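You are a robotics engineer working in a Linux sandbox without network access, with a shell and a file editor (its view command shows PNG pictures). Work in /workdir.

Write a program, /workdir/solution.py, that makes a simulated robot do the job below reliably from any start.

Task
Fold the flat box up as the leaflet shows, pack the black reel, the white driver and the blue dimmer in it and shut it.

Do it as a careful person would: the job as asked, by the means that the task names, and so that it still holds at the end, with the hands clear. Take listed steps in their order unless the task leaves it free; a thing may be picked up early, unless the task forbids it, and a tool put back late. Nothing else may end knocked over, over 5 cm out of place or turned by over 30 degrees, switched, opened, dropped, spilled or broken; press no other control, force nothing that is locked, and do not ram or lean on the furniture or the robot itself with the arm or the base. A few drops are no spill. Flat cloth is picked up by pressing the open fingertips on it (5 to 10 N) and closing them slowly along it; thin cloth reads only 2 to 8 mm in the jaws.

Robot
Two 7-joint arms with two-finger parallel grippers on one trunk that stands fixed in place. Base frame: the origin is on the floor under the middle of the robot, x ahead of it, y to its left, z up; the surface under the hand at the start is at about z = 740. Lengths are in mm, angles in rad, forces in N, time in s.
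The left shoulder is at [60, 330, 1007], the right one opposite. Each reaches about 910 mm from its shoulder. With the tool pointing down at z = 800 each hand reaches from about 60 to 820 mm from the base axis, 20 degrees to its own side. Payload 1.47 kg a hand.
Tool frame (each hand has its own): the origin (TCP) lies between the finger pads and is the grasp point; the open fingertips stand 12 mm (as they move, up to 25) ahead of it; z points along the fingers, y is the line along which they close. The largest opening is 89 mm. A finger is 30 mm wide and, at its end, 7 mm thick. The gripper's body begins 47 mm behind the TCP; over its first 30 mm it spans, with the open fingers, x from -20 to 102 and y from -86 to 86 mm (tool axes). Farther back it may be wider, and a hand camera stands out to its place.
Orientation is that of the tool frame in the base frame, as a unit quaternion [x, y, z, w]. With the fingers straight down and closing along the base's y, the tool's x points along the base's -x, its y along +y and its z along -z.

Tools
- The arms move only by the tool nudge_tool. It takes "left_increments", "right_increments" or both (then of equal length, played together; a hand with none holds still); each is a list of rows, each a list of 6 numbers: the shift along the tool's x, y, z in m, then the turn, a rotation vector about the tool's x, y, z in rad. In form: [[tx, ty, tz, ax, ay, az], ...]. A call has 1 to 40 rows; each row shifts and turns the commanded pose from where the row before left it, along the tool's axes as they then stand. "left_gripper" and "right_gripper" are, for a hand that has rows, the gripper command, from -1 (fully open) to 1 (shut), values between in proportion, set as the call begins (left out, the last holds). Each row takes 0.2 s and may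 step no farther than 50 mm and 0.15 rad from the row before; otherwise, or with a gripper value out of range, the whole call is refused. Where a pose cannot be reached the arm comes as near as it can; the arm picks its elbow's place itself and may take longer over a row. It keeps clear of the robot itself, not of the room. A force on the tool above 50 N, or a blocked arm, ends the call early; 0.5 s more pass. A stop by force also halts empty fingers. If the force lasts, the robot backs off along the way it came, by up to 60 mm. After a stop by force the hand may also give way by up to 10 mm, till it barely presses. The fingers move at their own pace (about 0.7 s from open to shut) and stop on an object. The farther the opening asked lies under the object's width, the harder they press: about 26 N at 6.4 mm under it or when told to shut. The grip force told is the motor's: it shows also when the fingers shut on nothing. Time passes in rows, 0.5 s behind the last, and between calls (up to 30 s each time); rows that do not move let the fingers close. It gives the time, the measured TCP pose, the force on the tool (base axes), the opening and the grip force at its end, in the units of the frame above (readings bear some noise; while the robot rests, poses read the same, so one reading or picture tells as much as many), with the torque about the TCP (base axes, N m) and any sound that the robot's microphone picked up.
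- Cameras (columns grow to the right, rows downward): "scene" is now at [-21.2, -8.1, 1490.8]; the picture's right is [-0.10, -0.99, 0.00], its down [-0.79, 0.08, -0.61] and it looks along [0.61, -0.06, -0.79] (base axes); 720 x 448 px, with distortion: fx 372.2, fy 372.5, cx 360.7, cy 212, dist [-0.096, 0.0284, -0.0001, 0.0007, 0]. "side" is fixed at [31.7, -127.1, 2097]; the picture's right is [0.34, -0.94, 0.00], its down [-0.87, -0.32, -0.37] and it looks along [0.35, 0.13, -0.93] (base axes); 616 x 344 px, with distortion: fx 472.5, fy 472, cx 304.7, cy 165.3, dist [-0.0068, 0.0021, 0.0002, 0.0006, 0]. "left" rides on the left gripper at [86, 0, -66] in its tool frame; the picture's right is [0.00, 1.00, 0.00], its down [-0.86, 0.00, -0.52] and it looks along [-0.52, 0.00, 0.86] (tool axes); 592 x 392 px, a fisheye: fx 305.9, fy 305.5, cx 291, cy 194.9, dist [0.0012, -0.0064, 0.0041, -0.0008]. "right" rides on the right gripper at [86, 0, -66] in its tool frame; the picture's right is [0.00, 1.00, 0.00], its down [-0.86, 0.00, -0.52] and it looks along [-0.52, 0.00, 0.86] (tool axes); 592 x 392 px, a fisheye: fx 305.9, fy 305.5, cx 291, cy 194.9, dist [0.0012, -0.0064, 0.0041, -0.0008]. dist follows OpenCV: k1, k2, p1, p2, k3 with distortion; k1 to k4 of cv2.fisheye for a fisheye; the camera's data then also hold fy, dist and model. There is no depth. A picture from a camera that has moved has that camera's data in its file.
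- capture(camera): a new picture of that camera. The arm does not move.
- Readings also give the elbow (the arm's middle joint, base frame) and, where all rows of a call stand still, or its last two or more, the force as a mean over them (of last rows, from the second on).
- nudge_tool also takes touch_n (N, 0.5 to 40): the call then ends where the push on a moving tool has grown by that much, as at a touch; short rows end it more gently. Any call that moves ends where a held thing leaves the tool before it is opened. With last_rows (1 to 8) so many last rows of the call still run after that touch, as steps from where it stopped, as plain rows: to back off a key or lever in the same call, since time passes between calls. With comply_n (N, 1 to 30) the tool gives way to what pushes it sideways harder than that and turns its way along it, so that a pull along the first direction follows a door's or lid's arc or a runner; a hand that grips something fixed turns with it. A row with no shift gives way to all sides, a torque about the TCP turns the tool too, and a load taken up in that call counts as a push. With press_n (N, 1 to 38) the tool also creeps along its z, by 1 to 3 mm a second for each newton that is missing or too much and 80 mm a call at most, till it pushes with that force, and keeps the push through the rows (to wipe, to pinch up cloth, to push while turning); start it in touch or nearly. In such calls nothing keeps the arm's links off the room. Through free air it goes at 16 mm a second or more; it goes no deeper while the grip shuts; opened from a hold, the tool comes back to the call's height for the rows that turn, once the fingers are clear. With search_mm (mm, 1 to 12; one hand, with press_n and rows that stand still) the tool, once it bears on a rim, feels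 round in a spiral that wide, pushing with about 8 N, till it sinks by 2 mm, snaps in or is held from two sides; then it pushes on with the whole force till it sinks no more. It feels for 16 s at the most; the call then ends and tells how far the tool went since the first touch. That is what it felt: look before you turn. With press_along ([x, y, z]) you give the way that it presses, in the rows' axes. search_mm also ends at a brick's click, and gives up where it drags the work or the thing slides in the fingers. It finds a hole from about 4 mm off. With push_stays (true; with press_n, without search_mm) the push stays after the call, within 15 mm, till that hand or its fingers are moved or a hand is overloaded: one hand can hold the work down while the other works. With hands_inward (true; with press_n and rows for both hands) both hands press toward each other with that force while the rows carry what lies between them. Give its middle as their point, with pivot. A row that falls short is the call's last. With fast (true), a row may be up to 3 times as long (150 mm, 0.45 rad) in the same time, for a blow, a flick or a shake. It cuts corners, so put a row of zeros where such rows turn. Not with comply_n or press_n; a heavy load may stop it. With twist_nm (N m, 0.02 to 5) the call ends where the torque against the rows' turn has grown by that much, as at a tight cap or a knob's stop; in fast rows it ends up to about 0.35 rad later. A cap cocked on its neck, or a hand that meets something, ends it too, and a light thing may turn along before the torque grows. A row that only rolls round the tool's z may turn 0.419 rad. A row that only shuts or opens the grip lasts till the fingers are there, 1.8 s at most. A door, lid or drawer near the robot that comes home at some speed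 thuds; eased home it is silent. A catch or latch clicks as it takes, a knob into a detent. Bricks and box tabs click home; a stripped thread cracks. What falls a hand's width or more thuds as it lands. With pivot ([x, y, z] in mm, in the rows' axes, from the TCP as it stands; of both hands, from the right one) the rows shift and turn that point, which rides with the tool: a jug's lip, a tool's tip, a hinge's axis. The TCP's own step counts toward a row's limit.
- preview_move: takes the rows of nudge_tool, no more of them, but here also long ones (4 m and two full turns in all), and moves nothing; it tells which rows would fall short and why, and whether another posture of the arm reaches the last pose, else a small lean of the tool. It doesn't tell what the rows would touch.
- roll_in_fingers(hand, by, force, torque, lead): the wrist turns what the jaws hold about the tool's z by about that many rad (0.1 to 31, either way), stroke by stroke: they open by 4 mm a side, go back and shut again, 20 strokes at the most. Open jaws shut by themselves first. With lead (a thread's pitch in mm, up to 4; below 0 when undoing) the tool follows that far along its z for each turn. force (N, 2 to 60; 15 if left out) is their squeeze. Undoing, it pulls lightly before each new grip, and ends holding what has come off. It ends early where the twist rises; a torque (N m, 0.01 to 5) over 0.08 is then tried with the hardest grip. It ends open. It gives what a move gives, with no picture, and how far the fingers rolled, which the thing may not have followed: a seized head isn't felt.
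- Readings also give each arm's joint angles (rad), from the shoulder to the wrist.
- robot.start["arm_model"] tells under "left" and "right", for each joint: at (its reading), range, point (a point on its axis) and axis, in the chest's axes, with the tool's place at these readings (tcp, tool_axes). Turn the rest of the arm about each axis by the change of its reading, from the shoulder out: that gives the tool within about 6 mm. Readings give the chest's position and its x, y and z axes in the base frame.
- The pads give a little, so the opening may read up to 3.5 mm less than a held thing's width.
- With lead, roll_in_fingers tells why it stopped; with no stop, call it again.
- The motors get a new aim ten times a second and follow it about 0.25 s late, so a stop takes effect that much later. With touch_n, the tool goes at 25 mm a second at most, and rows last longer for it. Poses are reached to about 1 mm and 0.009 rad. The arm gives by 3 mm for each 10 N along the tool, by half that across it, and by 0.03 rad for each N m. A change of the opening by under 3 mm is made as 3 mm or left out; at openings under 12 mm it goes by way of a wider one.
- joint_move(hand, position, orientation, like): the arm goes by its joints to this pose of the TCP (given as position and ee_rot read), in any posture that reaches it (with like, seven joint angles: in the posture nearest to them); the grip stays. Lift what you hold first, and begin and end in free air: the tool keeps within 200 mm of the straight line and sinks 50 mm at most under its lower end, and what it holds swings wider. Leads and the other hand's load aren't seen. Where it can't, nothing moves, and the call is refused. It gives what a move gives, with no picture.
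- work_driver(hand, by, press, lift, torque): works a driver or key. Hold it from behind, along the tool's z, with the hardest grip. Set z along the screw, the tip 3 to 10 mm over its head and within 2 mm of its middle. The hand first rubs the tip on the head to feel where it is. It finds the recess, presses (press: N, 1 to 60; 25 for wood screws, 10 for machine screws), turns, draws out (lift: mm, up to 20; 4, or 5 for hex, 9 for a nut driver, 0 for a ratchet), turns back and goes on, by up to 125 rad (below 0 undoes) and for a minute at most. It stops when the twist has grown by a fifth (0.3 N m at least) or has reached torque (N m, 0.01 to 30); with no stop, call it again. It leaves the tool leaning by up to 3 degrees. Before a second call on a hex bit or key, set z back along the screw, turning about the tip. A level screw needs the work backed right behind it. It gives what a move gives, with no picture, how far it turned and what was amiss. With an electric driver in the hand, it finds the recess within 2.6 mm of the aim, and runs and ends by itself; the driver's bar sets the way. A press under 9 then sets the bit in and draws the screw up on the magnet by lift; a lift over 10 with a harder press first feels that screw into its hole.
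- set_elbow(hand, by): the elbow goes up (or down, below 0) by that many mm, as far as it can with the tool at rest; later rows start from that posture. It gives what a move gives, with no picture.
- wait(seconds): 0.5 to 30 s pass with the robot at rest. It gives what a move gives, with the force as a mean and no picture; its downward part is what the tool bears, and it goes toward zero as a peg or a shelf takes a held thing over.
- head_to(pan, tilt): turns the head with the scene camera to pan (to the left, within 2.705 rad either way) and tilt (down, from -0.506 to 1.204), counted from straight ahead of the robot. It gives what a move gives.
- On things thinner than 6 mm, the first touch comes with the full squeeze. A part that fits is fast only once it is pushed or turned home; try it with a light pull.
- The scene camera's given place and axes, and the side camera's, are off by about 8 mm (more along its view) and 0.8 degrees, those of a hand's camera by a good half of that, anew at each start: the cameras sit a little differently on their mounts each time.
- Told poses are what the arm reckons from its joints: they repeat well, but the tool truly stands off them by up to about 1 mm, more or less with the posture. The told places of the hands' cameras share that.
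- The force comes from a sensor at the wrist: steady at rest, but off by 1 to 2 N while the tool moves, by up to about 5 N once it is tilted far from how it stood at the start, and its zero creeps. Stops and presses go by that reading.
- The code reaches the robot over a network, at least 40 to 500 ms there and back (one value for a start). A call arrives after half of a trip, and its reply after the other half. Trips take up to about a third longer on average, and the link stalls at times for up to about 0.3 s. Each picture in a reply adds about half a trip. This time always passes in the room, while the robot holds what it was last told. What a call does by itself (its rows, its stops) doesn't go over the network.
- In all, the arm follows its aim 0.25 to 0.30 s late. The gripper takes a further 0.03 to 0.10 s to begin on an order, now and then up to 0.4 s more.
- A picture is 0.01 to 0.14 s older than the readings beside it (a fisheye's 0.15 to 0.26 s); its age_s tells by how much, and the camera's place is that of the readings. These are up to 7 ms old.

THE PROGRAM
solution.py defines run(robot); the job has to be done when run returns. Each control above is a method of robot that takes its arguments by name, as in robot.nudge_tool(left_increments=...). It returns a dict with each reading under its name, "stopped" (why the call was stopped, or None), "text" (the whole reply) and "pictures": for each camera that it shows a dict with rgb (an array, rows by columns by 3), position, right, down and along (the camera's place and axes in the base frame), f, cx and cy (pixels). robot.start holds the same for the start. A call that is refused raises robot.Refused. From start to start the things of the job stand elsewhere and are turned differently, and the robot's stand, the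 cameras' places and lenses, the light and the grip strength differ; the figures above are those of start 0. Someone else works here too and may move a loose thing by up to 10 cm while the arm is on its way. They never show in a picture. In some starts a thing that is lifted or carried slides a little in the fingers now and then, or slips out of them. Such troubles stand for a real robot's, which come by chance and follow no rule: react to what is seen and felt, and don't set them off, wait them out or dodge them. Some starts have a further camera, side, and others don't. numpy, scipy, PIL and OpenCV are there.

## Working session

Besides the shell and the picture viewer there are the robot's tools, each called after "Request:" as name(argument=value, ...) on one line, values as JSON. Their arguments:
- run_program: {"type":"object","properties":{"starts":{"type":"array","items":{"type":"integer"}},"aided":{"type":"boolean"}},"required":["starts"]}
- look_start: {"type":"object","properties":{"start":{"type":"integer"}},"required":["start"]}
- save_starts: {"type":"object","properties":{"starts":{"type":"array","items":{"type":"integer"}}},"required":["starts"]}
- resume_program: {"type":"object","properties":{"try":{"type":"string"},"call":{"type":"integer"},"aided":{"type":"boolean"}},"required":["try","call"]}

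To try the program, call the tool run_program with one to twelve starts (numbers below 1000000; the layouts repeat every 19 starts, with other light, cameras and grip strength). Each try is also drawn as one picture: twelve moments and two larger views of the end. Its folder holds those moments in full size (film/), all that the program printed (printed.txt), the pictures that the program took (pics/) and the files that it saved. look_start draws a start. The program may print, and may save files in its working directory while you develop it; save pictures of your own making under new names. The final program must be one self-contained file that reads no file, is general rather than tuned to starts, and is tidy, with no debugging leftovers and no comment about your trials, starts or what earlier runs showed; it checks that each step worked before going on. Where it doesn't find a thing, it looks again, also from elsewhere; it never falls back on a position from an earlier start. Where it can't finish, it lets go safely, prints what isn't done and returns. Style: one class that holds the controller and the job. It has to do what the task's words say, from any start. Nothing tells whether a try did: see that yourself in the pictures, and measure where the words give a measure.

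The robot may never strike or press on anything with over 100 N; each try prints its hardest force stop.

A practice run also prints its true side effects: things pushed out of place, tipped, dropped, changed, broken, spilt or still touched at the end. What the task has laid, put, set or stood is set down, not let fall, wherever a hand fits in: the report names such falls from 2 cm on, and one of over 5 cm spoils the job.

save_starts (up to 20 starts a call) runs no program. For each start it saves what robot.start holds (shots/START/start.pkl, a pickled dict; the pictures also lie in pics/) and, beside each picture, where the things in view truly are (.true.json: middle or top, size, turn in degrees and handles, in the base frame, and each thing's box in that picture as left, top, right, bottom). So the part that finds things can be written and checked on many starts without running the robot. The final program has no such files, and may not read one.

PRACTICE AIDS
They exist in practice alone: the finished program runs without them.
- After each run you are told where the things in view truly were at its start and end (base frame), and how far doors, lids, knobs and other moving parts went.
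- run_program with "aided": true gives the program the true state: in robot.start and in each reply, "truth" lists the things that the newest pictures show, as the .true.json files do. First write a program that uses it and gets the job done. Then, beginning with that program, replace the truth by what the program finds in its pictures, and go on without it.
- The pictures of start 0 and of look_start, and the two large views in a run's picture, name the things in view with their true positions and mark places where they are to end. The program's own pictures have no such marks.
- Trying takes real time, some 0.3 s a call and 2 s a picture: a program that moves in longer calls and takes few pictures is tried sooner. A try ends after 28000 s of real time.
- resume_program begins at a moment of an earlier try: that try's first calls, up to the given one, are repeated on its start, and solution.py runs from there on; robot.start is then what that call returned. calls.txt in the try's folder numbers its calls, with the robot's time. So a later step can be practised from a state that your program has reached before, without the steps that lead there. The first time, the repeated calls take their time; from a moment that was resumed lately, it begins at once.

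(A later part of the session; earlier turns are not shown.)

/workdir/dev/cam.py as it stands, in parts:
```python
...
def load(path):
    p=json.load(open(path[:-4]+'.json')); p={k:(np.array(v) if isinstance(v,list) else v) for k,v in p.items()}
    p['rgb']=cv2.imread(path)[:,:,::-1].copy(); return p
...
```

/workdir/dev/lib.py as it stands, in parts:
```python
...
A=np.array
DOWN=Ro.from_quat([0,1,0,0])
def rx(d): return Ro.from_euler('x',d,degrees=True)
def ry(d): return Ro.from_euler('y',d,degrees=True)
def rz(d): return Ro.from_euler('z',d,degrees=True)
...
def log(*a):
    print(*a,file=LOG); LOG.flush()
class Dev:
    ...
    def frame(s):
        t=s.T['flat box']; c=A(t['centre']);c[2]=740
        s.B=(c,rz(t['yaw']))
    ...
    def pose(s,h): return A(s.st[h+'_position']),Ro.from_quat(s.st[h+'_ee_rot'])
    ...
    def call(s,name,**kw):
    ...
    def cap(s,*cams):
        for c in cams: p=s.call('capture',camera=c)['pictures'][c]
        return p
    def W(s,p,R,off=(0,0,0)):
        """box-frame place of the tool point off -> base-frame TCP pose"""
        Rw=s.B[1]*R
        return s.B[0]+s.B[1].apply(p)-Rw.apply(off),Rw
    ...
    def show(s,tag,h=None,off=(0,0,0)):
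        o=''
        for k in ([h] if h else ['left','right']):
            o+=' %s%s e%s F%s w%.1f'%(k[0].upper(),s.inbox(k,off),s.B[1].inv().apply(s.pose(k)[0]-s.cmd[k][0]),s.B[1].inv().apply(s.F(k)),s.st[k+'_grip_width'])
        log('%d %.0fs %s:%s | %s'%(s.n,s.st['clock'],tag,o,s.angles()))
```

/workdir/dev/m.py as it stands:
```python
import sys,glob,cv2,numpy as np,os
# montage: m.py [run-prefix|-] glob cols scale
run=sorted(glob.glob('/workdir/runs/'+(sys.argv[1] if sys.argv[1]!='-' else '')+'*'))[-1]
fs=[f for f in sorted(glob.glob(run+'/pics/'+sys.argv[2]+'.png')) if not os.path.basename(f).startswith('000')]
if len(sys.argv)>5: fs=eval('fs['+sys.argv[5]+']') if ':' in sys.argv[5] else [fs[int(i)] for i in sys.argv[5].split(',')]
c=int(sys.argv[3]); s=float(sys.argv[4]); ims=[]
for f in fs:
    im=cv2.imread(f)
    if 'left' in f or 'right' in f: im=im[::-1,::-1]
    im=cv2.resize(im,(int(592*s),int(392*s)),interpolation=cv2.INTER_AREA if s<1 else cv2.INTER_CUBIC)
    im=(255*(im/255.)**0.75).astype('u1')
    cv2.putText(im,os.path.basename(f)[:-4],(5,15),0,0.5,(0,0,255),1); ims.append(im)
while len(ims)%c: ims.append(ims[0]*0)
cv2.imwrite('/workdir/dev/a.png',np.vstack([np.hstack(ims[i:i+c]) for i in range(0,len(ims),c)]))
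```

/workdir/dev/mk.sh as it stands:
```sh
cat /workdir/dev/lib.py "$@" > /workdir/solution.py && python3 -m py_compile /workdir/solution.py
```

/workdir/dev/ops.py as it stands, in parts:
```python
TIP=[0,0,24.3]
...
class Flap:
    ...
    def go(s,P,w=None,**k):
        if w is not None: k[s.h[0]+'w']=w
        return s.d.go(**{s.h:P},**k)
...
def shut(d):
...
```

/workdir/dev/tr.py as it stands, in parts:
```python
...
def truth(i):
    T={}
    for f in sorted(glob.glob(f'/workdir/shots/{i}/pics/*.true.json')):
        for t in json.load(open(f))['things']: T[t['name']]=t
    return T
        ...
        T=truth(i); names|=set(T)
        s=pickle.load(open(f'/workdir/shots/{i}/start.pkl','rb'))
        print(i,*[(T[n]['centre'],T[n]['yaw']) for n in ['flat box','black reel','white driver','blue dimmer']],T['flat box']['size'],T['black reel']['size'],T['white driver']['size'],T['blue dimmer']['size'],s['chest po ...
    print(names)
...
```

View /workdir/dev/a.png

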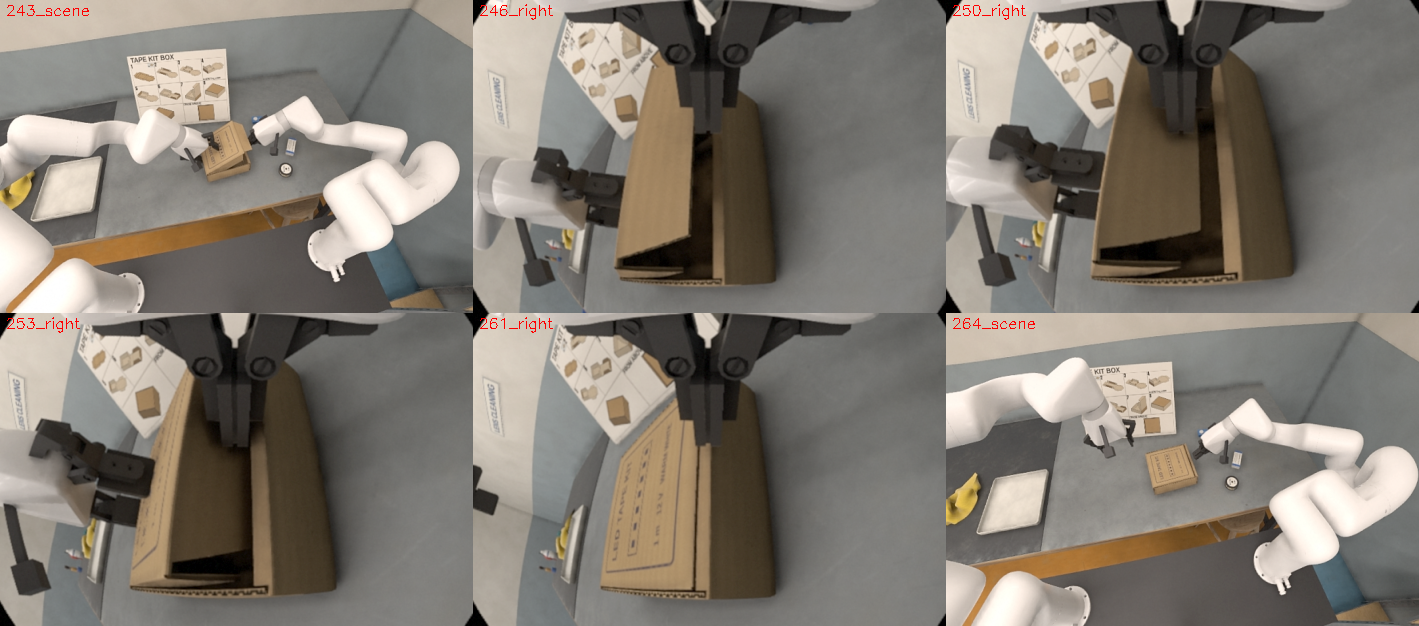

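```bash
cd /workdir
cp dev/ops.py dev/ops_ok.py; python3 - <<'EOF'
import cv2,numpy as np
ims=[cv2.resize(cv2.imread(f'/workdir/shots/{i}/pics/000_scene.png'),(450,280),interpolation=cv2.INTER_AREA) for i in range(19)]
for i,im in enumerate(ims): cv2.putText(im,str(i),(5,20),0,0.7,(0,0,255),2)
ims.append(ims[0]*0)
cv2.imwrite('/workdir/dev/a.png',np.vstack([np.hstack(ims[i:i+4]) for i in range(0,20,4)]))
import sys; sys.path.insert(0,'/workdir/dev')
from tr import truth
import pickle
for i in range(19):
    T=truth(i); s=pickle.load(open(f'/workdir/shots/{i}/start.pkl','rb'))
    L=T.get('box leaflet',{})
    print(i,*[tuple(int(v) for v in T[n]['centre'][:2]+[T[n]['yaw']]) for n in ['flat box','black reel','white driver','blue dimmer']],L.get('centre'),L.get('yaw'),{k:v['rgb'].shape[:2] for k,v in s['pictures'].items()})
print(s.keys()); print(s['arm_model']['right'])
EOF
```

```text
0 (503, 103, 34) (529, -162, -102) (731, -273, 161) (632, -182, -84) None None {'scene': (448, 720), 'right': (392, 592), 'left': (392, 592), 'side': (344, 616)}
1 (441, 150, 38) (597, -192, -163) (440, -182, 159) (323, -46, -60) [703.0, 209.0, 873.0] -80.0 {'scene': (448, 720), 'right': (392, 592), 'left': (392, 592), 'side': (344, 616)}
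2 (369, 78, -9) (276, -172, -74) (387, -237, -73) (533, -76, 178) [647.0, 192.0, 873.0] -98.0 {'scene': (448, 720), 'right': (392, 592), 'left': (392, 592), 'side': (344, 616)}
3 (585, -3, 2) (512, -359, -20) (634, -277, 106) (721, -249, 7) None None {'scene': (448, 720), 'right': (392, 592), 'left': (392, 592), 'side': (344, 616)}
4 (425, 66, 21) (376, -230, -141) (691, -87, 136) (582, -162, 121) [709.0, 244.0, 873.0] -81.0 {'scene': (448, 720), 'right': (392, 592), 'left': (392, 592), 'side': (344, 616)}
5 (391, 52, 18) (395, -204, 39) (284, -215, -97) (521, -209, -27) [689.0, 92.0, 873.0] -78.0 {'scene': (448, 720), 'right': (392, 592), 'left': (392, 592), 'side': (344, 616)}
6 (472, 168, -3) (330, -36, 165) (580, -176, 100) (469, -115, -177) None None {'scene': (448, 720), 'right': (392, 592), 'left': (392, 592), 'side': (344, 616)}
7 (457, 28, 5) (365, -288, -18) (465, -347, 151) (636, -242, -98) None None {'scene': (448, 720), 'right': (392, 592), 'left': (392, 592), 'side': (344, 616)}
8 (485, 221, 21) (461, -184, 150) (448, -22, -168) (703, -60, -64) None None {'scene': (448, 720), 'right': (392, 592), 'left': (392, 592), 'side': (344, 616)}
9 (480, 202, -31) (701, -115, -154) (474, -168, -142) (472, -48, 107) None None {'scene': (448, 720), 'right': (392, 592), 'left': (392, 592), 'side': (344, 616)}
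10 (501, 130, 23) (622, -127, -30) (416, -180, 120) (333, -93, -121) None None {'scene': (448, 720), 'right': (392, 592), 'left': (392, 592), 'side': (344, 616)}
11 (349, 69, -27) (236, -257, -10) (366, -203, 96) (457, -272, 77) [746.0, 140.0, 873.0] -86.0 {'scene': (448, 720), 'right': (392, 592), 'left': (392, 592), 'side': (344, 616)}
12 (422, 71, 15) (518, -180, -132) (469, -386, -37) (616, -245, 58) None None {'scene': (448, 720), 'right': (392, 592), 'left': (392, 592), 'side': (344, 616)}
13 (426, 90, 5) (373, -298, -175) (355, -185, -37) (467, -226, -54) [723.0, 5.0, 873.0] -76.0 {'scene': (448, 720), 'right': (392, 592), 'left': (392, 592), 'side': (344, 616)}
14 (465, 225, -7) (673, 58, 45) (543, -119, -22) (444, -21, 67) None None {'scene': (448, 720), 'right': (392, 592), 'left': (392, 592), 'side': (344, 616)}
15 (360, -9, 5) (530, -311, 89) (419, -312, -59) (263, -233, 105) [712.0, 17.0, 873.0] -98.0 {'scene': (448, 720), 'right': (392, 592), 'left': (392, 592), 'side': (344, 616)}
16 (478, 124, -15) (486, -155, -94) (671, -30, -105) (652, -139, -10) None None {'scene': (448, 720), 'right': (392, 592), 'left': (392, 592), 'side': (344, 616)}
17 (526, 218, 14) (441, -97, 175) (619, -241, 55) (600, -66, -147) None None {'scene': (448, 720), 'right': (392, 592), 'left': (392, 592), 'side': (344, 616)}
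18 (506, 172, -12) (657, -138, 144) (384, -144, 46) (556, -102, -34) [831.0, 209.0, 873.0] -80.0 {'scene': (448, 720), 'right': (392, 592), 'left': (392, 592), 'side': (344, 616)}
dict_keys(['stopped', 'text', 'clock', 'left_position', 'left_ee_rot', 'left_contact_force', 'left_ft_torque', 'left_grip_width', 'left_grip_force', 'left_joint angles', 'left_elbow', 'right_position', 'right_ee_rot', 'right_contact_force', 'right_ft_torque', 'right_grip_width', 'right_grip_force', 'right_joint angles', 'right_elbow', 'chest position', 'chest axes', 'head pan, tilt', 'pictures', 'arm_model'])
{'at': [1.45787, -0.46286, -0.8505, 2.03226, -0.35116, 1.43693, -2.43124], 'range': [[-3.05433, 3.05433], [-2.02458, 2.05949], [-3.05433, 3.05433], [-0.05236, 3.15905], [-3.05433, 3.05433], [-1.65806, 3.10669], [-3.05433, 3.05433]], 'point': [[60.0, -330.0, 0.0], [60.0, -330.0, 0.0], [45.3, -460.0, 262.2], [88.0, -433.6, 277.6], [369.6, -225.6, 303.7], [369.6, -225.6, 303.7], [427.4, -176.4, 206.6]], 'axis': [[0.0, 0.0, 1.0], [-0.9936, 0.1126, 0.0], [-0.0503, -0.4436, 0.8948], [-0.5797, 0.7426, 0.3356], [0.7506, 0.6469, -0.1348], [-0.6534, 0.757, -0.0056], [0.0027, -0.005, -1.0]], 'slides': [False, False, False, False, False, False, False], 'tcp': [427.8, -177.1, 56.8], 'tool_axes': [[-1.0, -0.0016, -0.0027], [-0.0016, 1.0, -0.005], [0.0027, -0.005, -1.0]]}
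```

View /workdir/dev/a.png

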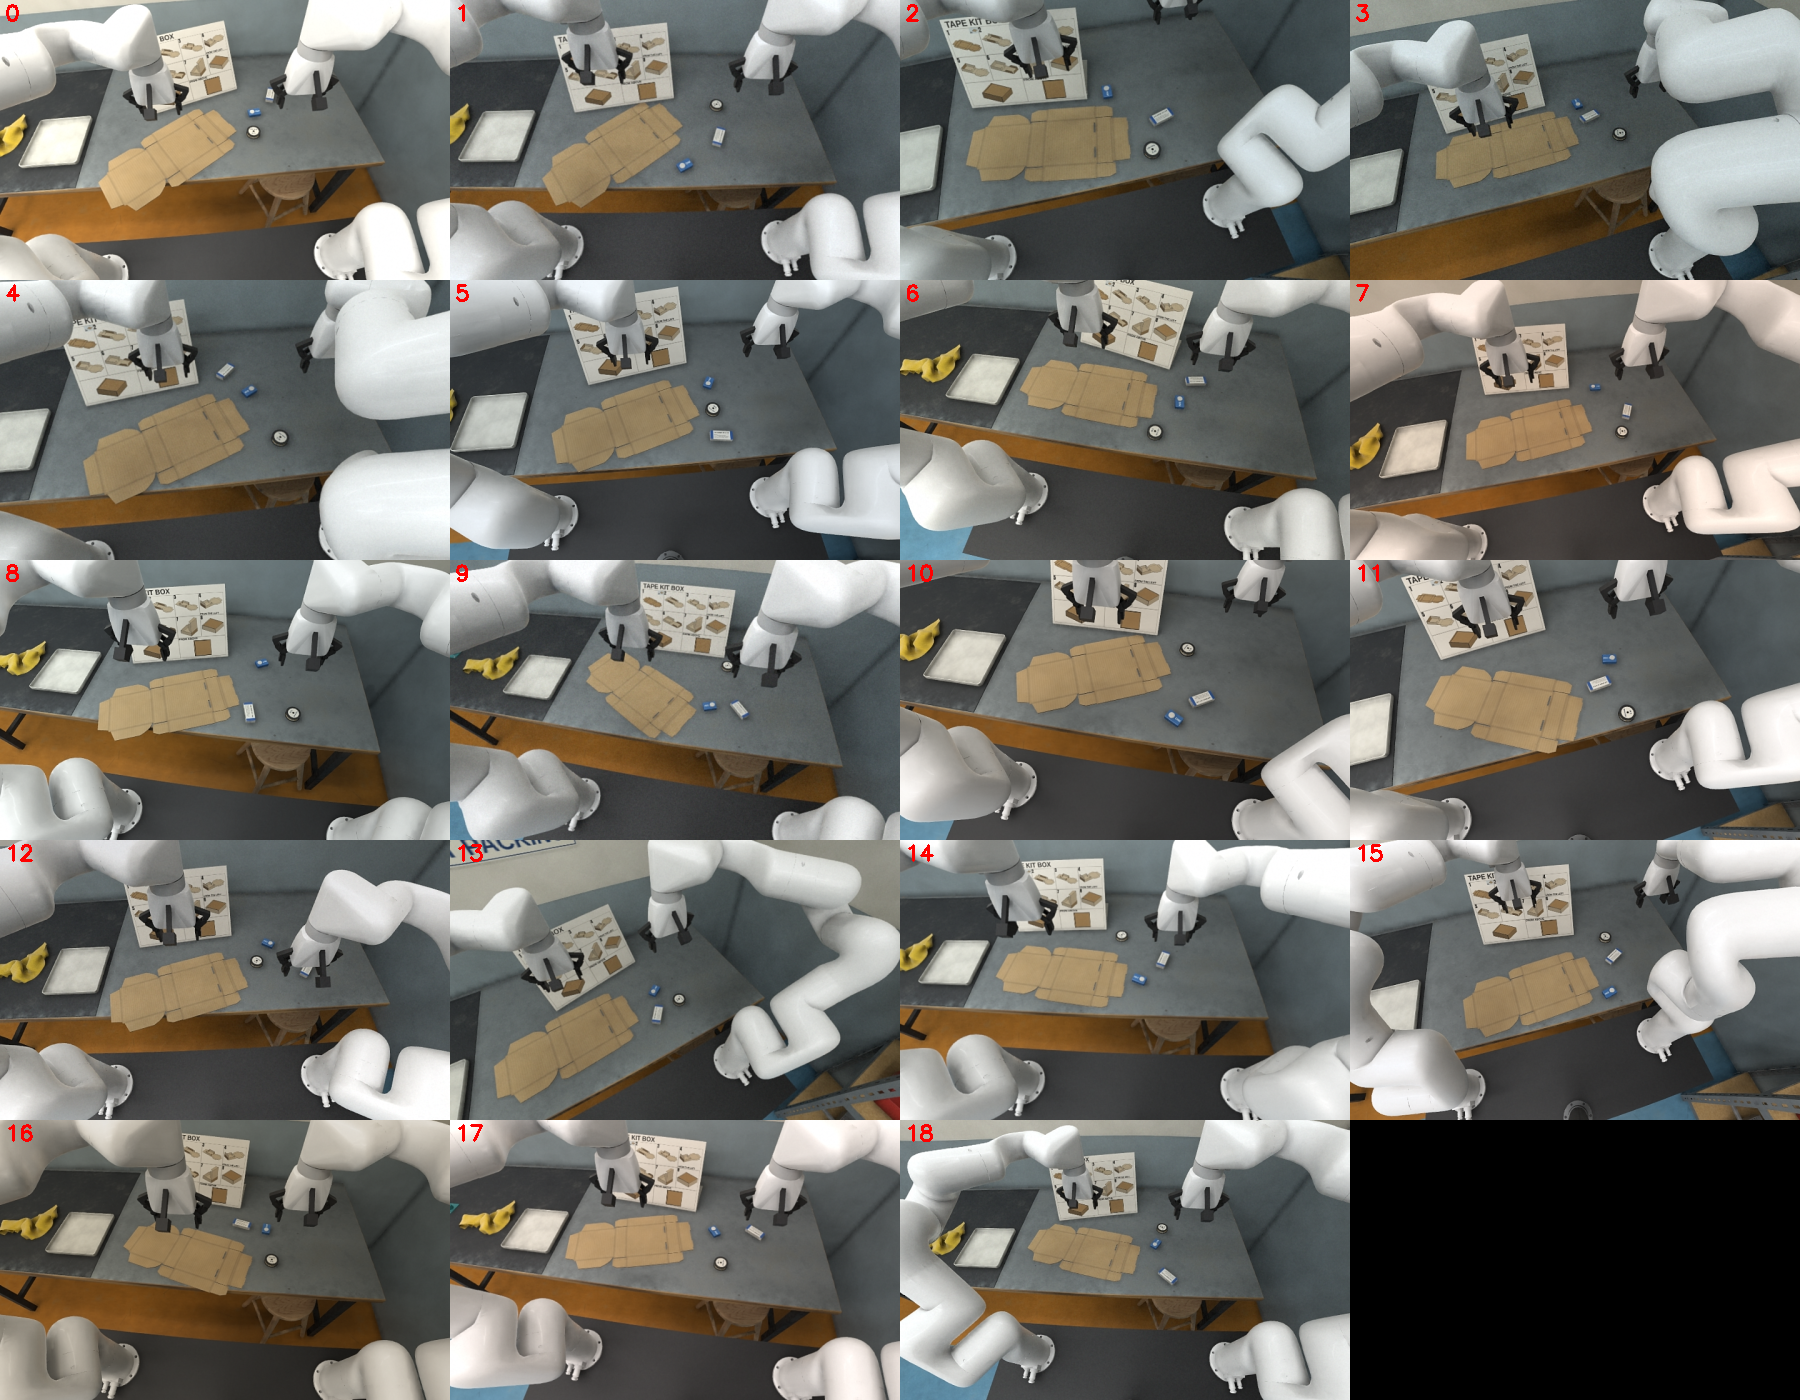

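```bash
cd /workdir && cat > dev/e11.py <<'EOF'
import re
def run(robot):
    d=Dev(robot); d.frame(); d.show('start')
    d.call('head_to',pan=0.1,tilt=0.98)
    for h,s in (('left',1),('right',-1)):
        st=d.call('joint_move',hand=h,position=[330,470*s,1040],orientation=[0,1,0,0],like=[0.5*s,-0.4,0,1.9,0,1.2,-2.6 if s>0 else 2.6])
        log(h,st[h+'_joint angles'],st[h+'_elbow'],st[h+" joints allow a turn about the tool's z of"])
    d.cap('scene')
    first=True
    for h in ('right','left'):
      for nm,R in (('down',DOWN),('down-t12',ry(-12)*DOWN),('180',rz(180)*DOWN),('180t15',ry(-15)*rz(180)*DOWN),('hold',rx(30 if h=='right' else -30)*DOWN)):
        o=[]
        for y in (-250,-150,-50,50,150,250,350):
            p,R0=d.pose(h); rows=[]
            for q,Q in [(A([400,p[1]*0.5,900]),rz(-80 if h=='right' else 80)*DOWN),(A([400,y,775.]),R)]+[(A([x,y,775.]),R) for x in range(390,90,-10)]:
                rows.append([float(v) for v in np.r_[R0.inv().apply(q-p)/1000,(R0.inv()*Q).as_rotvec()]]); p,R0=q,Q
            st=robot.preview_move(**{h+'_increments':rows})
            if first: log(st); first=False
            m=re.search(r'rows? (\d+)',st['text'])
            o.append((y,410-10*int(m.group(1))+10 if m else None,'B' if 'body' in st['text'][:400] else '?'))
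        log(h,nm,o)
EOF
sh dev/mk.sh dev/ops.py dev/e11.py
```

```text
(no output)
```

Request:
run_program(starts=[4], aided=true)

```text
start 4: the program crashed; ended at 4 s after 2 calls; force stops 0; side effects: none; picture: runs/027_start4/film.png
truly, at the start (base frame, mm): flat box middle [425.0, 66.0, 741.0], turned 21.0 degrees; black reel middle [376.0, -230.0, 748.0], turned -141.0 degrees; flat box inside top [425.0, 67.0, 743.0], turned 21.0 degrees; white driver middle [691.0, -87.0, 749.0], turned 136.0 degrees; blue dimmer middle [582.0, -162.0, 749.0], turned 121.0 degrees; flat box right side middle [525.0, 103.0, 741.0], turned to 0.0 degrees (shut 90.0, open 0.0); flat box right back ear middle [485.0, 207.0, 741.0], turned to 0.0 degrees (shut 90.0, open 0.0); flat box back wall middle [386.0, 170.0, 741.0], turned to -0.0 degrees (shut 90.0, open 0.0); flat box right front ear middle [564.0, -2.0, 741.0], turned to -0.0 degrees (shut 90.0, open 0.0); flat box front wall middle [465.0, -38.0, 741.0], turned to -0.0 degrees (shut 90.0, open 0.0); flat box wall top middle [474.0, -64.0, 741.0], turned to -0.0 degrees (shut 90.0, open 0.0); flat box left side middle [326.0, 28.0, 741.0], turned to 0.0 degrees (shut 90.0, open 0.0); flat box inner wall middle [484.0, -90.0, 741.0], turned to 0.0 degrees (shut 90.0, open 0.0); box leaflet middle [709.0, 244.0, 873.0], turned -81.0 degrees; flat box left back ear middle [287.0, 132.0, 741.0], turned to 0.0 degrees (shut 90.0, open 0.0); flat box left front ear middle [366.0, -77.0, 741.0], turned to -0.0 degrees (shut 90.0, open 0.0)
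truly, at the end (base frame, mm): flat box middle [425.0, 66.0, 741.0], turned 21.0 degrees; black reel middle [376.0, -230.0, 748.0], turned -141.0 degrees; flat box inside top [425.0, 67.0, 743.0], turned 21.0 degrees; white driver middle [691.0, -87.0, 749.0], turned 136.0 degrees; blue dimmer middle [582.0, -162.0, 749.0], turned 121.0 degrees; flat box lid flap middle [313.0, 364.0, 741.0], turned to 0.0 degrees (shut 90.0, open 0.0); flat box inner wall middle [484.0, -90.0, 741.0], turned to 0.0 degrees (shut 90.0, open 0.0); flat box right lid wing middle [437.0, 306.0, 741.0], turned to 0.0 degrees (shut 90.0, open 0.0); flat box lid middle [348.0, 269.0, 741.0], turned to 0.0 degrees (shut 90.0, open 0.0); flat box left front ear middle [366.0, -77.0, 741.0], turned to -0.0 degrees (shut 90.0, open 0.0); flat box wall top middle [474.0, -64.0, 741.0], turned to -0.0 degrees (shut 90.0, open 0.0); white tray middle [460.0, 678.0, 753.0], turned -90.0 degrees; flat box front wall middle [465.0, -38.0, 741.0], turned to -0.0 degrees (shut 90.0, open 0.0); flat box left lid wing middle [258.0, 238.0, 741.0], turned to 0.0 degrees (shut 90.0, open 0.0); flat box back wall middle [386.0, 170.0, 741.0], turned to -0.0 degrees (shut 90.0, open 0.0); flat box right back ear middle [485.0, 207.0, 741.0], turned to 0.0 degrees (shut 90.0, open 0.0)
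truly, parts that move: flat box right side turns from 90 (shut) to 0 (open) degrees: 0 at the start, 0 to 0 on the way, 0 at the end; flat box right back ear turns from 90 (shut) to 0 (open) degrees: 0 at the start, 0 to 0 on the way, 0 at the end; flat box back wall turns from 90 (shut) to 0 (open) degrees: -0 at the start, -0 to -0 on the way, -0 at the end; flat box right front ear turns from 90 (shut) to 0 (open) degrees: -0 at the start, -0 to -0 on the way, -0 at the end; flat box front wall turns from 90 (shut) to 0 (open) degrees: -0 at the start, -0 to -0 on the way, -0 at the end; flat box wall top turns from 90 (shut) to 0 (open) degrees: -0 at the start, -0 to -0 on the way, -0 at the end; flat box left side turns from 90 (shut) to 0 (open) degrees: 0 at the start, 0 to 0 on the way, 0 at the end; flat box inner wall turns from 90 (shut) to 0 (open) degrees: 0 at the start, 0 to 0 on the way, 0 at the end
Traceback (most recent call last):
  File "solution.py", line 262, in run
    log(h,st[h+'_joint angles'],st[h+'_elbow'],st[h+" joints allow a turn about the tool's z of"])
                                               ~~^^^^^^^^^^^^^^^^^^^^^^^^^^^^^^^^^^^^^^^^^^^^^^^^
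KeyError: "left joints allow a turn about the tool's z of"
```

```bash
cd /workdir && cut -c1-900 $(ls -d runs/* | tail -1)/log.txt; python3 dev/m.py - '*scene' 1 1.3 -1:
```

```text
0 0s start: L[ 63.6   3.6 237.8] e[0. 0. 0.] F[0. 0. 0.] w88.8 R[-124.7 -353.9  271.4] e[0. 0. 0.] F[0. 0. 0.] w88.8 | box[425, 66, 741] y21 t0Traceback (most recent call last):
  File "/workdir/dev/m.py", line 14, in <module>
    cv2.imwrite('/workdir/dev/a.png',np.vstack([np.hstack(ims[i:i+c]) for i in range(0,len(ims),c)]))
                                     ~~~~~~~~~^^^^^^^^^^^^^^^^^^^^^^^^^^^^^^^^^^^^^^^^^^^^^^^^^^^^^^
    return _nx.concatenate(arrs, 0, dtype=dtype, casting=casting)
           ~~~~~~~~~~~~~~~^^^^^^^^^^^^^^^^^^^^^^^^^^^^^^^^^^^^^^^
ValueError: need at least one array to concatenate
```

View /workdir/dev/a.png

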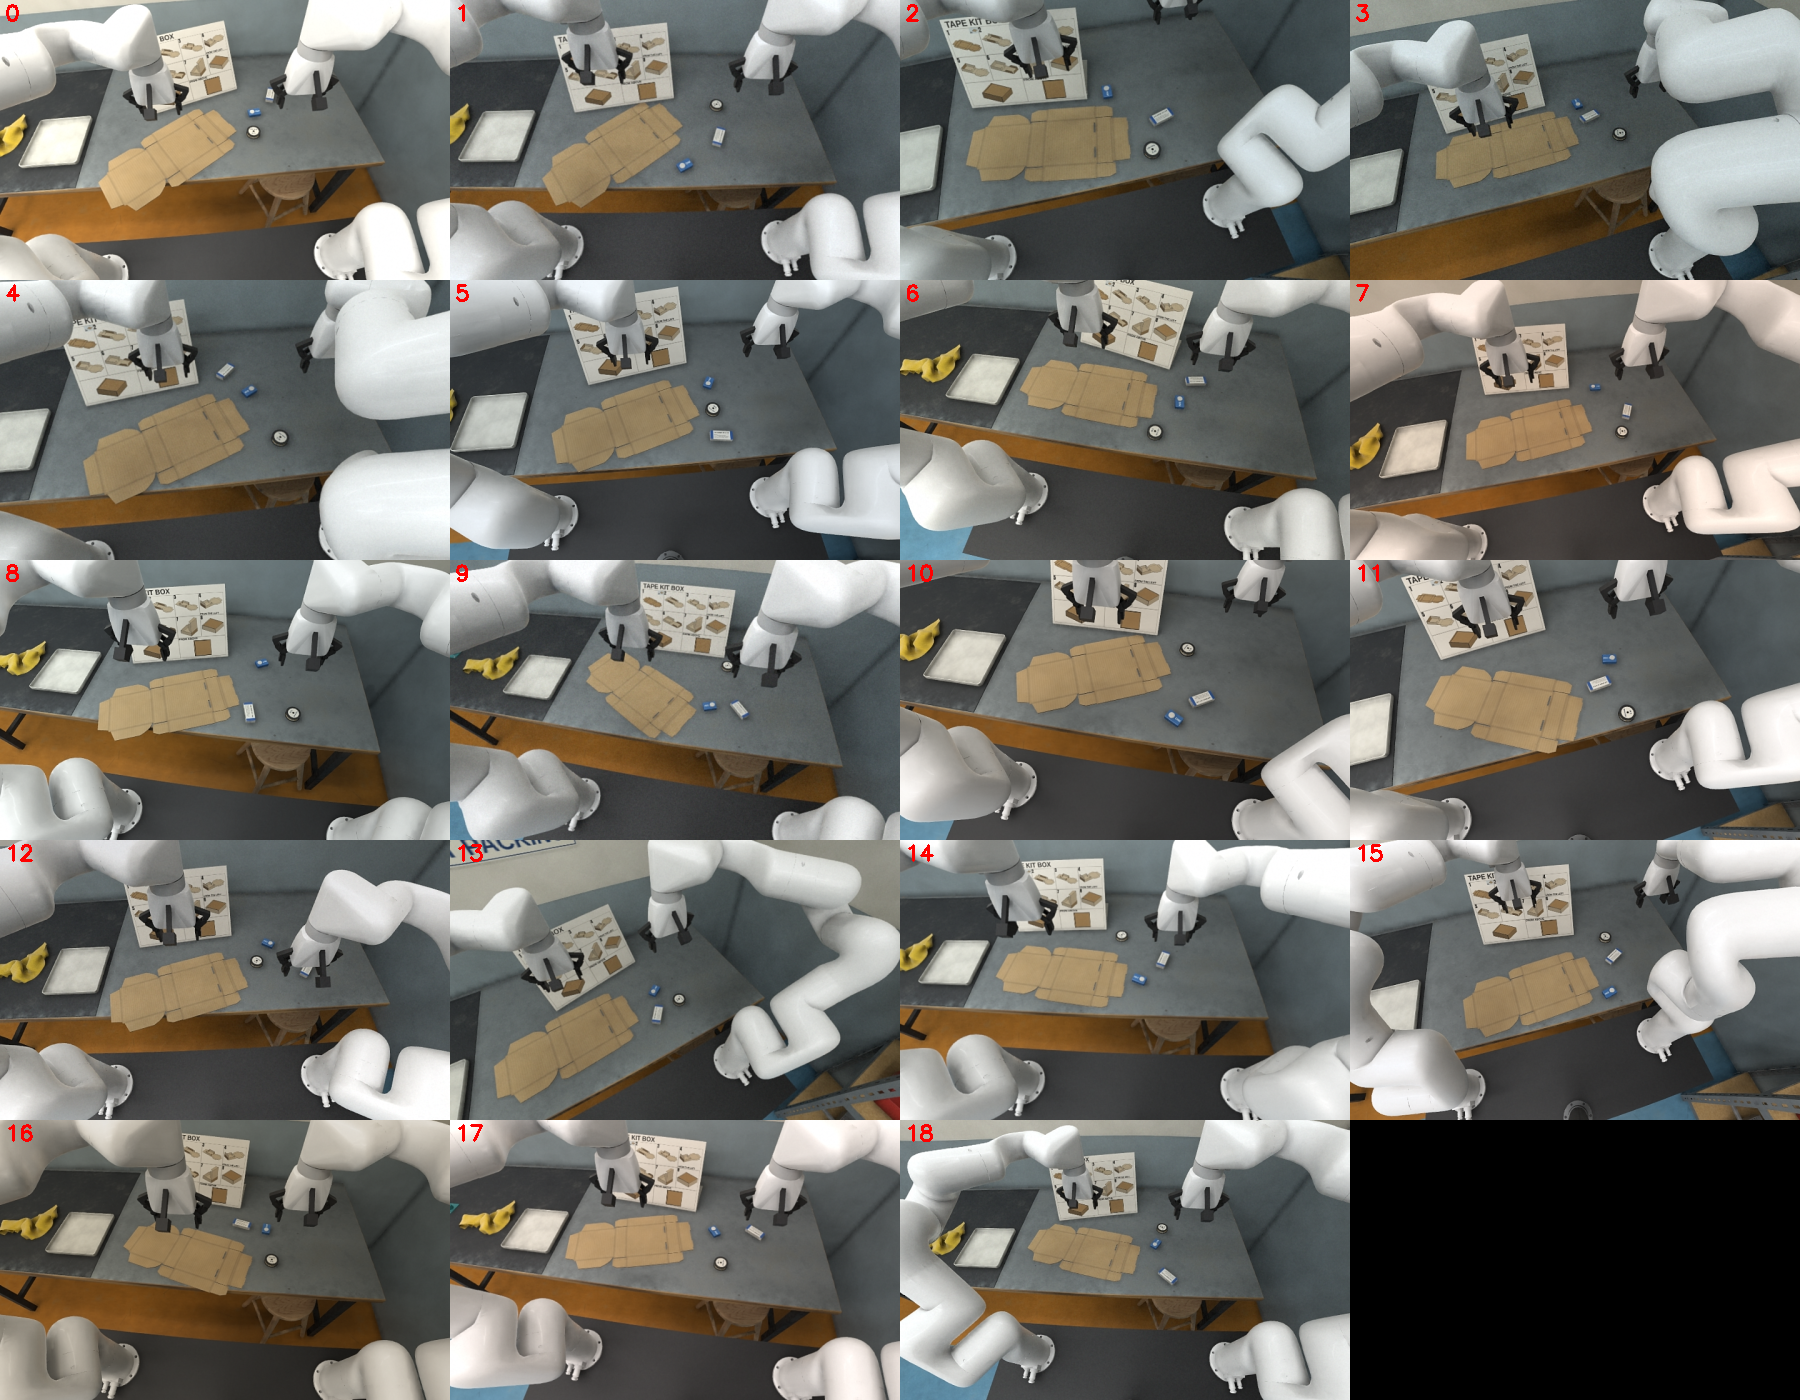

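```bash
cd /workdir
cat > dev/e11.py <<'EOF'
import re
def run(robot):
    d=Dev(robot); d.frame(); d.show('start')
    d.call('head_to',pan=0.1,tilt=0.98)
    for h,s in (('left',1),('right',-1)):
        st=d.call('joint_move',hand=h,position=[330,470*s,1000],orientation=list((rz(90*s)*DOWN).as_quat()),like=[-0.5,-0.4,0,2.2,0,1.2,-2.0])
        log(h,st[h+'_joint angles'],st[h+'_elbow'])
    d.cap('scene')
    first=True
    for h in ('right',):
      for nm,R in (('down',DOWN),('down-t12',ry(-12)*DOWN),('90',rz(-90)*DOWN),('180',rz(180)*DOWN),('180t15',ry(-15)*rz(180)*DOWN),('hold',rx(30 if h=='right' else -30)*DOWN)):
        o=[]
        for y in (-300,-200,-100,0,100,200):
            p,R0=d.pose(h); rows=[]
            for q,Q in [(A([400,p[1]*0.5,900]),rz(-80 if h=='right' else 80)*DOWN),(A([400,y,775.]),R)]+[(A([x,y,775.]),R) for x in range(390,90,-10)]:
                rows.append([float(v) for v in np.r_[R0.inv().apply(q-p)/1000,(R0.inv()*Q).as_rotvec()]]); p,R0=q,Q
            st=robot.preview_move(**{h+'_increments':rows})
            if first: log(st); first=False
            m=re.search(r'rows? (\d+)',st['text'])
            o.append((y,410-10*int(m.group(1))+10 if m else None,'B' if 'body' in st['text'][:400] else '?'))
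        log(h,nm,o)
EOF
sh dev/mk.sh dev/ops.py dev/e11.py
```

```text
(no output)
```

Request:
run_program(starts=[4], aided=true)

```text
start 4: the program ran to its end; ended at 18 s after 40 calls; force stops 0; side effects: none; picture: runs/028_start4/film.png
truly, at the start (base frame, mm): flat box middle [425.0, 66.0, 741.0], turned 21.0 degrees; black reel middle [376.0, -230.0, 748.0], turned -141.0 degrees; flat box inside top [425.0, 67.0, 743.0], turned 21.0 degrees; white driver middle [691.0, -87.0, 749.0], turned 136.0 degrees; blue dimmer middle [582.0, -162.0, 749.0], turned 121.0 degrees; flat box right side middle [525.0, 103.0, 741.0], turned to 0.0 degrees (shut 90.0, open 0.0); flat box right back ear middle [485.0, 207.0, 741.0], turned to 0.0 degrees (shut 90.0, open 0.0); flat box back wall middle [386.0, 170.0, 741.0], turned to -0.0 degrees (shut 90.0, open 0.0); flat box right front ear middle [564.0, -2.0, 741.0], turned to -0.0 degrees (shut 90.0, open 0.0); flat box front wall middle [465.0, -38.0, 741.0], turned to -0.0 degrees (shut 90.0, open 0.0); flat box wall top middle [474.0, -64.0, 741.0], turned to -0.0 degrees (shut 90.0, open 0.0); flat box left side middle [326.0, 28.0, 741.0], turned to 0.0 degrees (shut 90.0, open 0.0); flat box inner wall middle [484.0, -90.0, 741.0], turned to 0.0 degrees (shut 90.0, open 0.0); box leaflet middle [709.0, 244.0, 873.0], turned -81.0 degrees; flat box left back ear middle [287.0, 132.0, 741.0], turned to 0.0 degrees (shut 90.0, open 0.0); flat box left front ear middle [366.0, -77.0, 741.0], turned to -0.0 degrees (shut 90.0, open 0.0)
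truly, at the end (base frame, mm): flat box middle [425.0, 66.0, 741.0], turned 21.0 degrees; black reel middle [376.0, -230.0, 748.0], turned -141.0 degrees; flat box inside top [425.0, 67.0, 743.0], turned 21.0 degrees; white driver middle [691.0, -87.0, 749.0], turned 136.0 degrees; blue dimmer middle [582.0, -162.0, 749.0], turned 121.0 degrees; flat box lid flap middle [313.0, 364.0, 741.0], turned to 0.0 degrees (shut 90.0, open 0.0); flat box right lid wing middle [437.0, 306.0, 741.0], turned to 0.0 degrees (shut 90.0, open 0.0); flat box lid middle [348.0, 269.0, 741.0], turned to 0.0 degrees (shut 90.0, open 0.0); white tray middle [460.0, 678.0, 753.0], turned -90.0 degrees; flat box left lid wing middle [258.0, 238.0, 741.0], turned to 0.0 degrees (shut 90.0, open 0.0); flat box back wall middle [386.0, 170.0, 741.0], turned to -0.0 degrees (shut 90.0, open 0.0); flat box right back ear middle [485.0, 207.0, 741.0], turned to 0.0 degrees (shut 90.0, open 0.0); flat box left back ear middle [287.0, 132.0, 741.0], turned to 0.0 degrees (shut 90.0, open 0.0)
truly, parts that move: flat box right side turns from 90 (shut) to 0 (open) degrees: 0 at the start, 0 to 0 on the way, 0 at the end; flat box right back ear turns from 90 (shut) to 0 (open) degrees: 0 at the start, 0 to 0 on the way, 0 at the end; flat box back wall turns from 90 (shut) to 0 (open) degrees: -0 at the start, -0 to -0 on the way, -0 at the end; flat box right front ear turns from 90 (shut) to 0 (open) degrees: -0 at the start, -0 to -0 on the way, -0 at the end; flat box front wall turns from 90 (shut) to 0 (open) degrees: -0 at the start, -0 to -0 on the way, -0 at the end; flat box wall top turns from 90 (shut) to 0 (open) degrees: -0 at the start, -0 to -0 on the way, -0 at the end; flat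 box left side turns from 90 (shut) to 0 (open) degrees: 0 at the start, 0 to 0 on the way, 0 at the end; flat box inner wall turns from 90 (shut) to 0 (open) degrees: 0 at the start, 0 to 0 on the way, 0 at the end
```

```bash
cd /workdir && cut -c1-700 $(ls -d runs/* | tail -1)/log.txt; rm dev/a.png; python3 dev/m.py - '*scene' 1 1.3 -1:
```

```text
0 0s start: L[ 63.6   3.6 237.8] e[0. 0. 0.] F[0. 0. 0.] w88.8 R[-124.7 -353.9  271.4] e[0. 0. 0.] F[0. 0. 0.] w88.8 | box[425, 66, 741] y21 t0
left [-0.25, -0.613, -0.19, 2.485, -0.112, 1.26, -1.936] [-64.9, 308.0, 1276.1]
right [-0.244, -0.611, -0.188, 2.484, -0.115, 1.26, -1.937] [-64.9, -309.0, 1276.3]
{'stopped': None, 'text': "right hand would fall short: row 19, 20, 21, 22, 23, 24, 25, 26, 27, 28, 29, 30, 31, 32 (row 19: the arm would meet the robot's body; short by 10.0 mm and 0.0 rad; no clear posture reaches the last pose from here)", 'right hand would fall short': "row 19, 20, 21, 22, 23, 24, 25, 26, 27, 28, 29, 30, 31, 32 (row 19: the arm would meet the robot's body; short by 10.0 mm and 0.0 rad; no clear posture reaches the last pose from here)", 'truth': [{'name': 'flat box', 'centre': [425.0, 66.0, 741.0], 'size': [163.0, 173.0, 3.0], 'yaw': 21.0, 'tilt': 0, 'foot_top_z': [740.0, 743.0]}, {'name': 'black reel', 'centre': [376.0, -230.0, 748.0], 'size': [56.0, 56.0, 16.0], 'yaw':
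right down [(-300, 230, 'B'), (-200, 160, '?'), (-100, None, '?'), (0, None, '?'), (100, None, '?'), (200, 150, '?')]
right down-t12 [(-300, 290, 'B'), (-200, 220, '?'), (-100, None, '?'), (0, None, '?'), (100, None, '?'), (200, 200, '?')]
right 90 [(-300, 220, '?'), (-200, 160, '?'), (-100, None, '?'), (0, None, '?'), (100, None, '?'), (200, 150, '?')]
right 180 [(-300, 220, '?'), (-200, 160, '?'), (-100, None, '?'), (0, None, '?'), (100, None, '?'), (200, 150, '?')]
right 180t15 [(-300, 290, 'B'), (-200, 240, 'B'), (-100, None, '?'), (0, None, '?'), (100, None, '?'), (200, 210, '?')]
right hold [(-300, 230, 'B'), (-200, 230, '?'), (-100, 170, 'B'), (0, 170, 'B'), (100, 170, 'B'), (200, 170, 'B')]
```

View /workdir/dev/a.png

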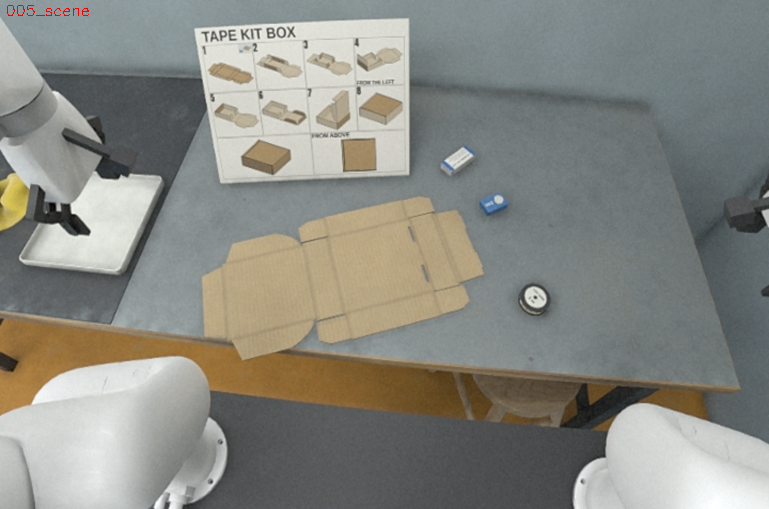

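```bash
cd /workdir
cat > dev/e12.py <<'EOF'
def run(robot):
    d=Dev(robot); d.frame(); d.show('start')
    d.call('head_to',pan=0.1,tilt=0.98)
    for h,s in (('left',1),('right',-1)):
        d.call('joint_move',hand=h,position=[300,490*s,1020],orientation=list((rz(90*s)*DOWN).as_quat()),like=[-0.5,-0.4,0,2.2,0,1.2,-2.0]); d.cmd[h]=d.pose(h)
    park=dict(d.cmd); V=[]
    def cap(c): V.append((c,d.cap(c),dict(d.T)))
    cap('scene')
    c=d.B[0]
    for h,s in (('left',1),('right',-1)):
        y=c[1]+s*30
        for p,R in (([c[0],y+s*60,1000],rx(-25*s)*rz(90*s)*DOWN),([c[0]-90,y,920],DOWN),([c[0],y,950],rz(90*s)*DOWN),([c[0]+30,y,940],ry(-25)*rz(180)*DOWN)):
            d.go(**{h:(A(p),R)},hold=2); cap(h)
        d.go(**{h:park[h]})
    for n in ('black reel','white driver','blue dimmer'):
        p=A(d.T[n]['centre']); R=rx(20)*rz(-90)*DOWN
        d.go(right=(p+[0,0,230]-R.apply([86,0,-66]),R),hold=2); cap('right')
    R={'left':rx(-20)*rz(180)*DOWN,'right':rx(20)*rz(180)*DOWN}; P={'left':[0,190],'right':[0,-10]}
    d.go(**{h:[d.W([*P[h],150],R[h],TIP),d.W([*P[h],8],R[h],TIP)] for h in P},lw=0,rw=0,hold=1)
    for z,step,sg in ((-2,10,1),(-6,20,-1)):
        d.go(**{h:d.W([*P[h],z],R[h],TIP) for h in P},step=3,hold=2); d.show('press')
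        c0,R0=d.B; W={h:[] for h in P}
        for t in (1/3,2/3,1):
            d.B=(c0+sg*t*A([-30,50,0]),R0*rz(-10*t*sg))
            for h in P: W[h].append(d.W([*P[h],z],R[h],TIP))
        d.go(**W,step=step,hold=2); d.show('drag'); log(d.B[0],d.B[1].as_euler('xyz',degrees=True)[2])
    d.go(**{h:d.W([*P[h],150],R[h],TIP) for h in P},step=20)
    d.go(**park,hold=2); cap('scene'); d.show('end')
    pickle.dump(V,open('views.pkl','wb'))
EOF
sh dev/mk.sh dev/ops.py dev/e12.py
```

```text
(no output)
```

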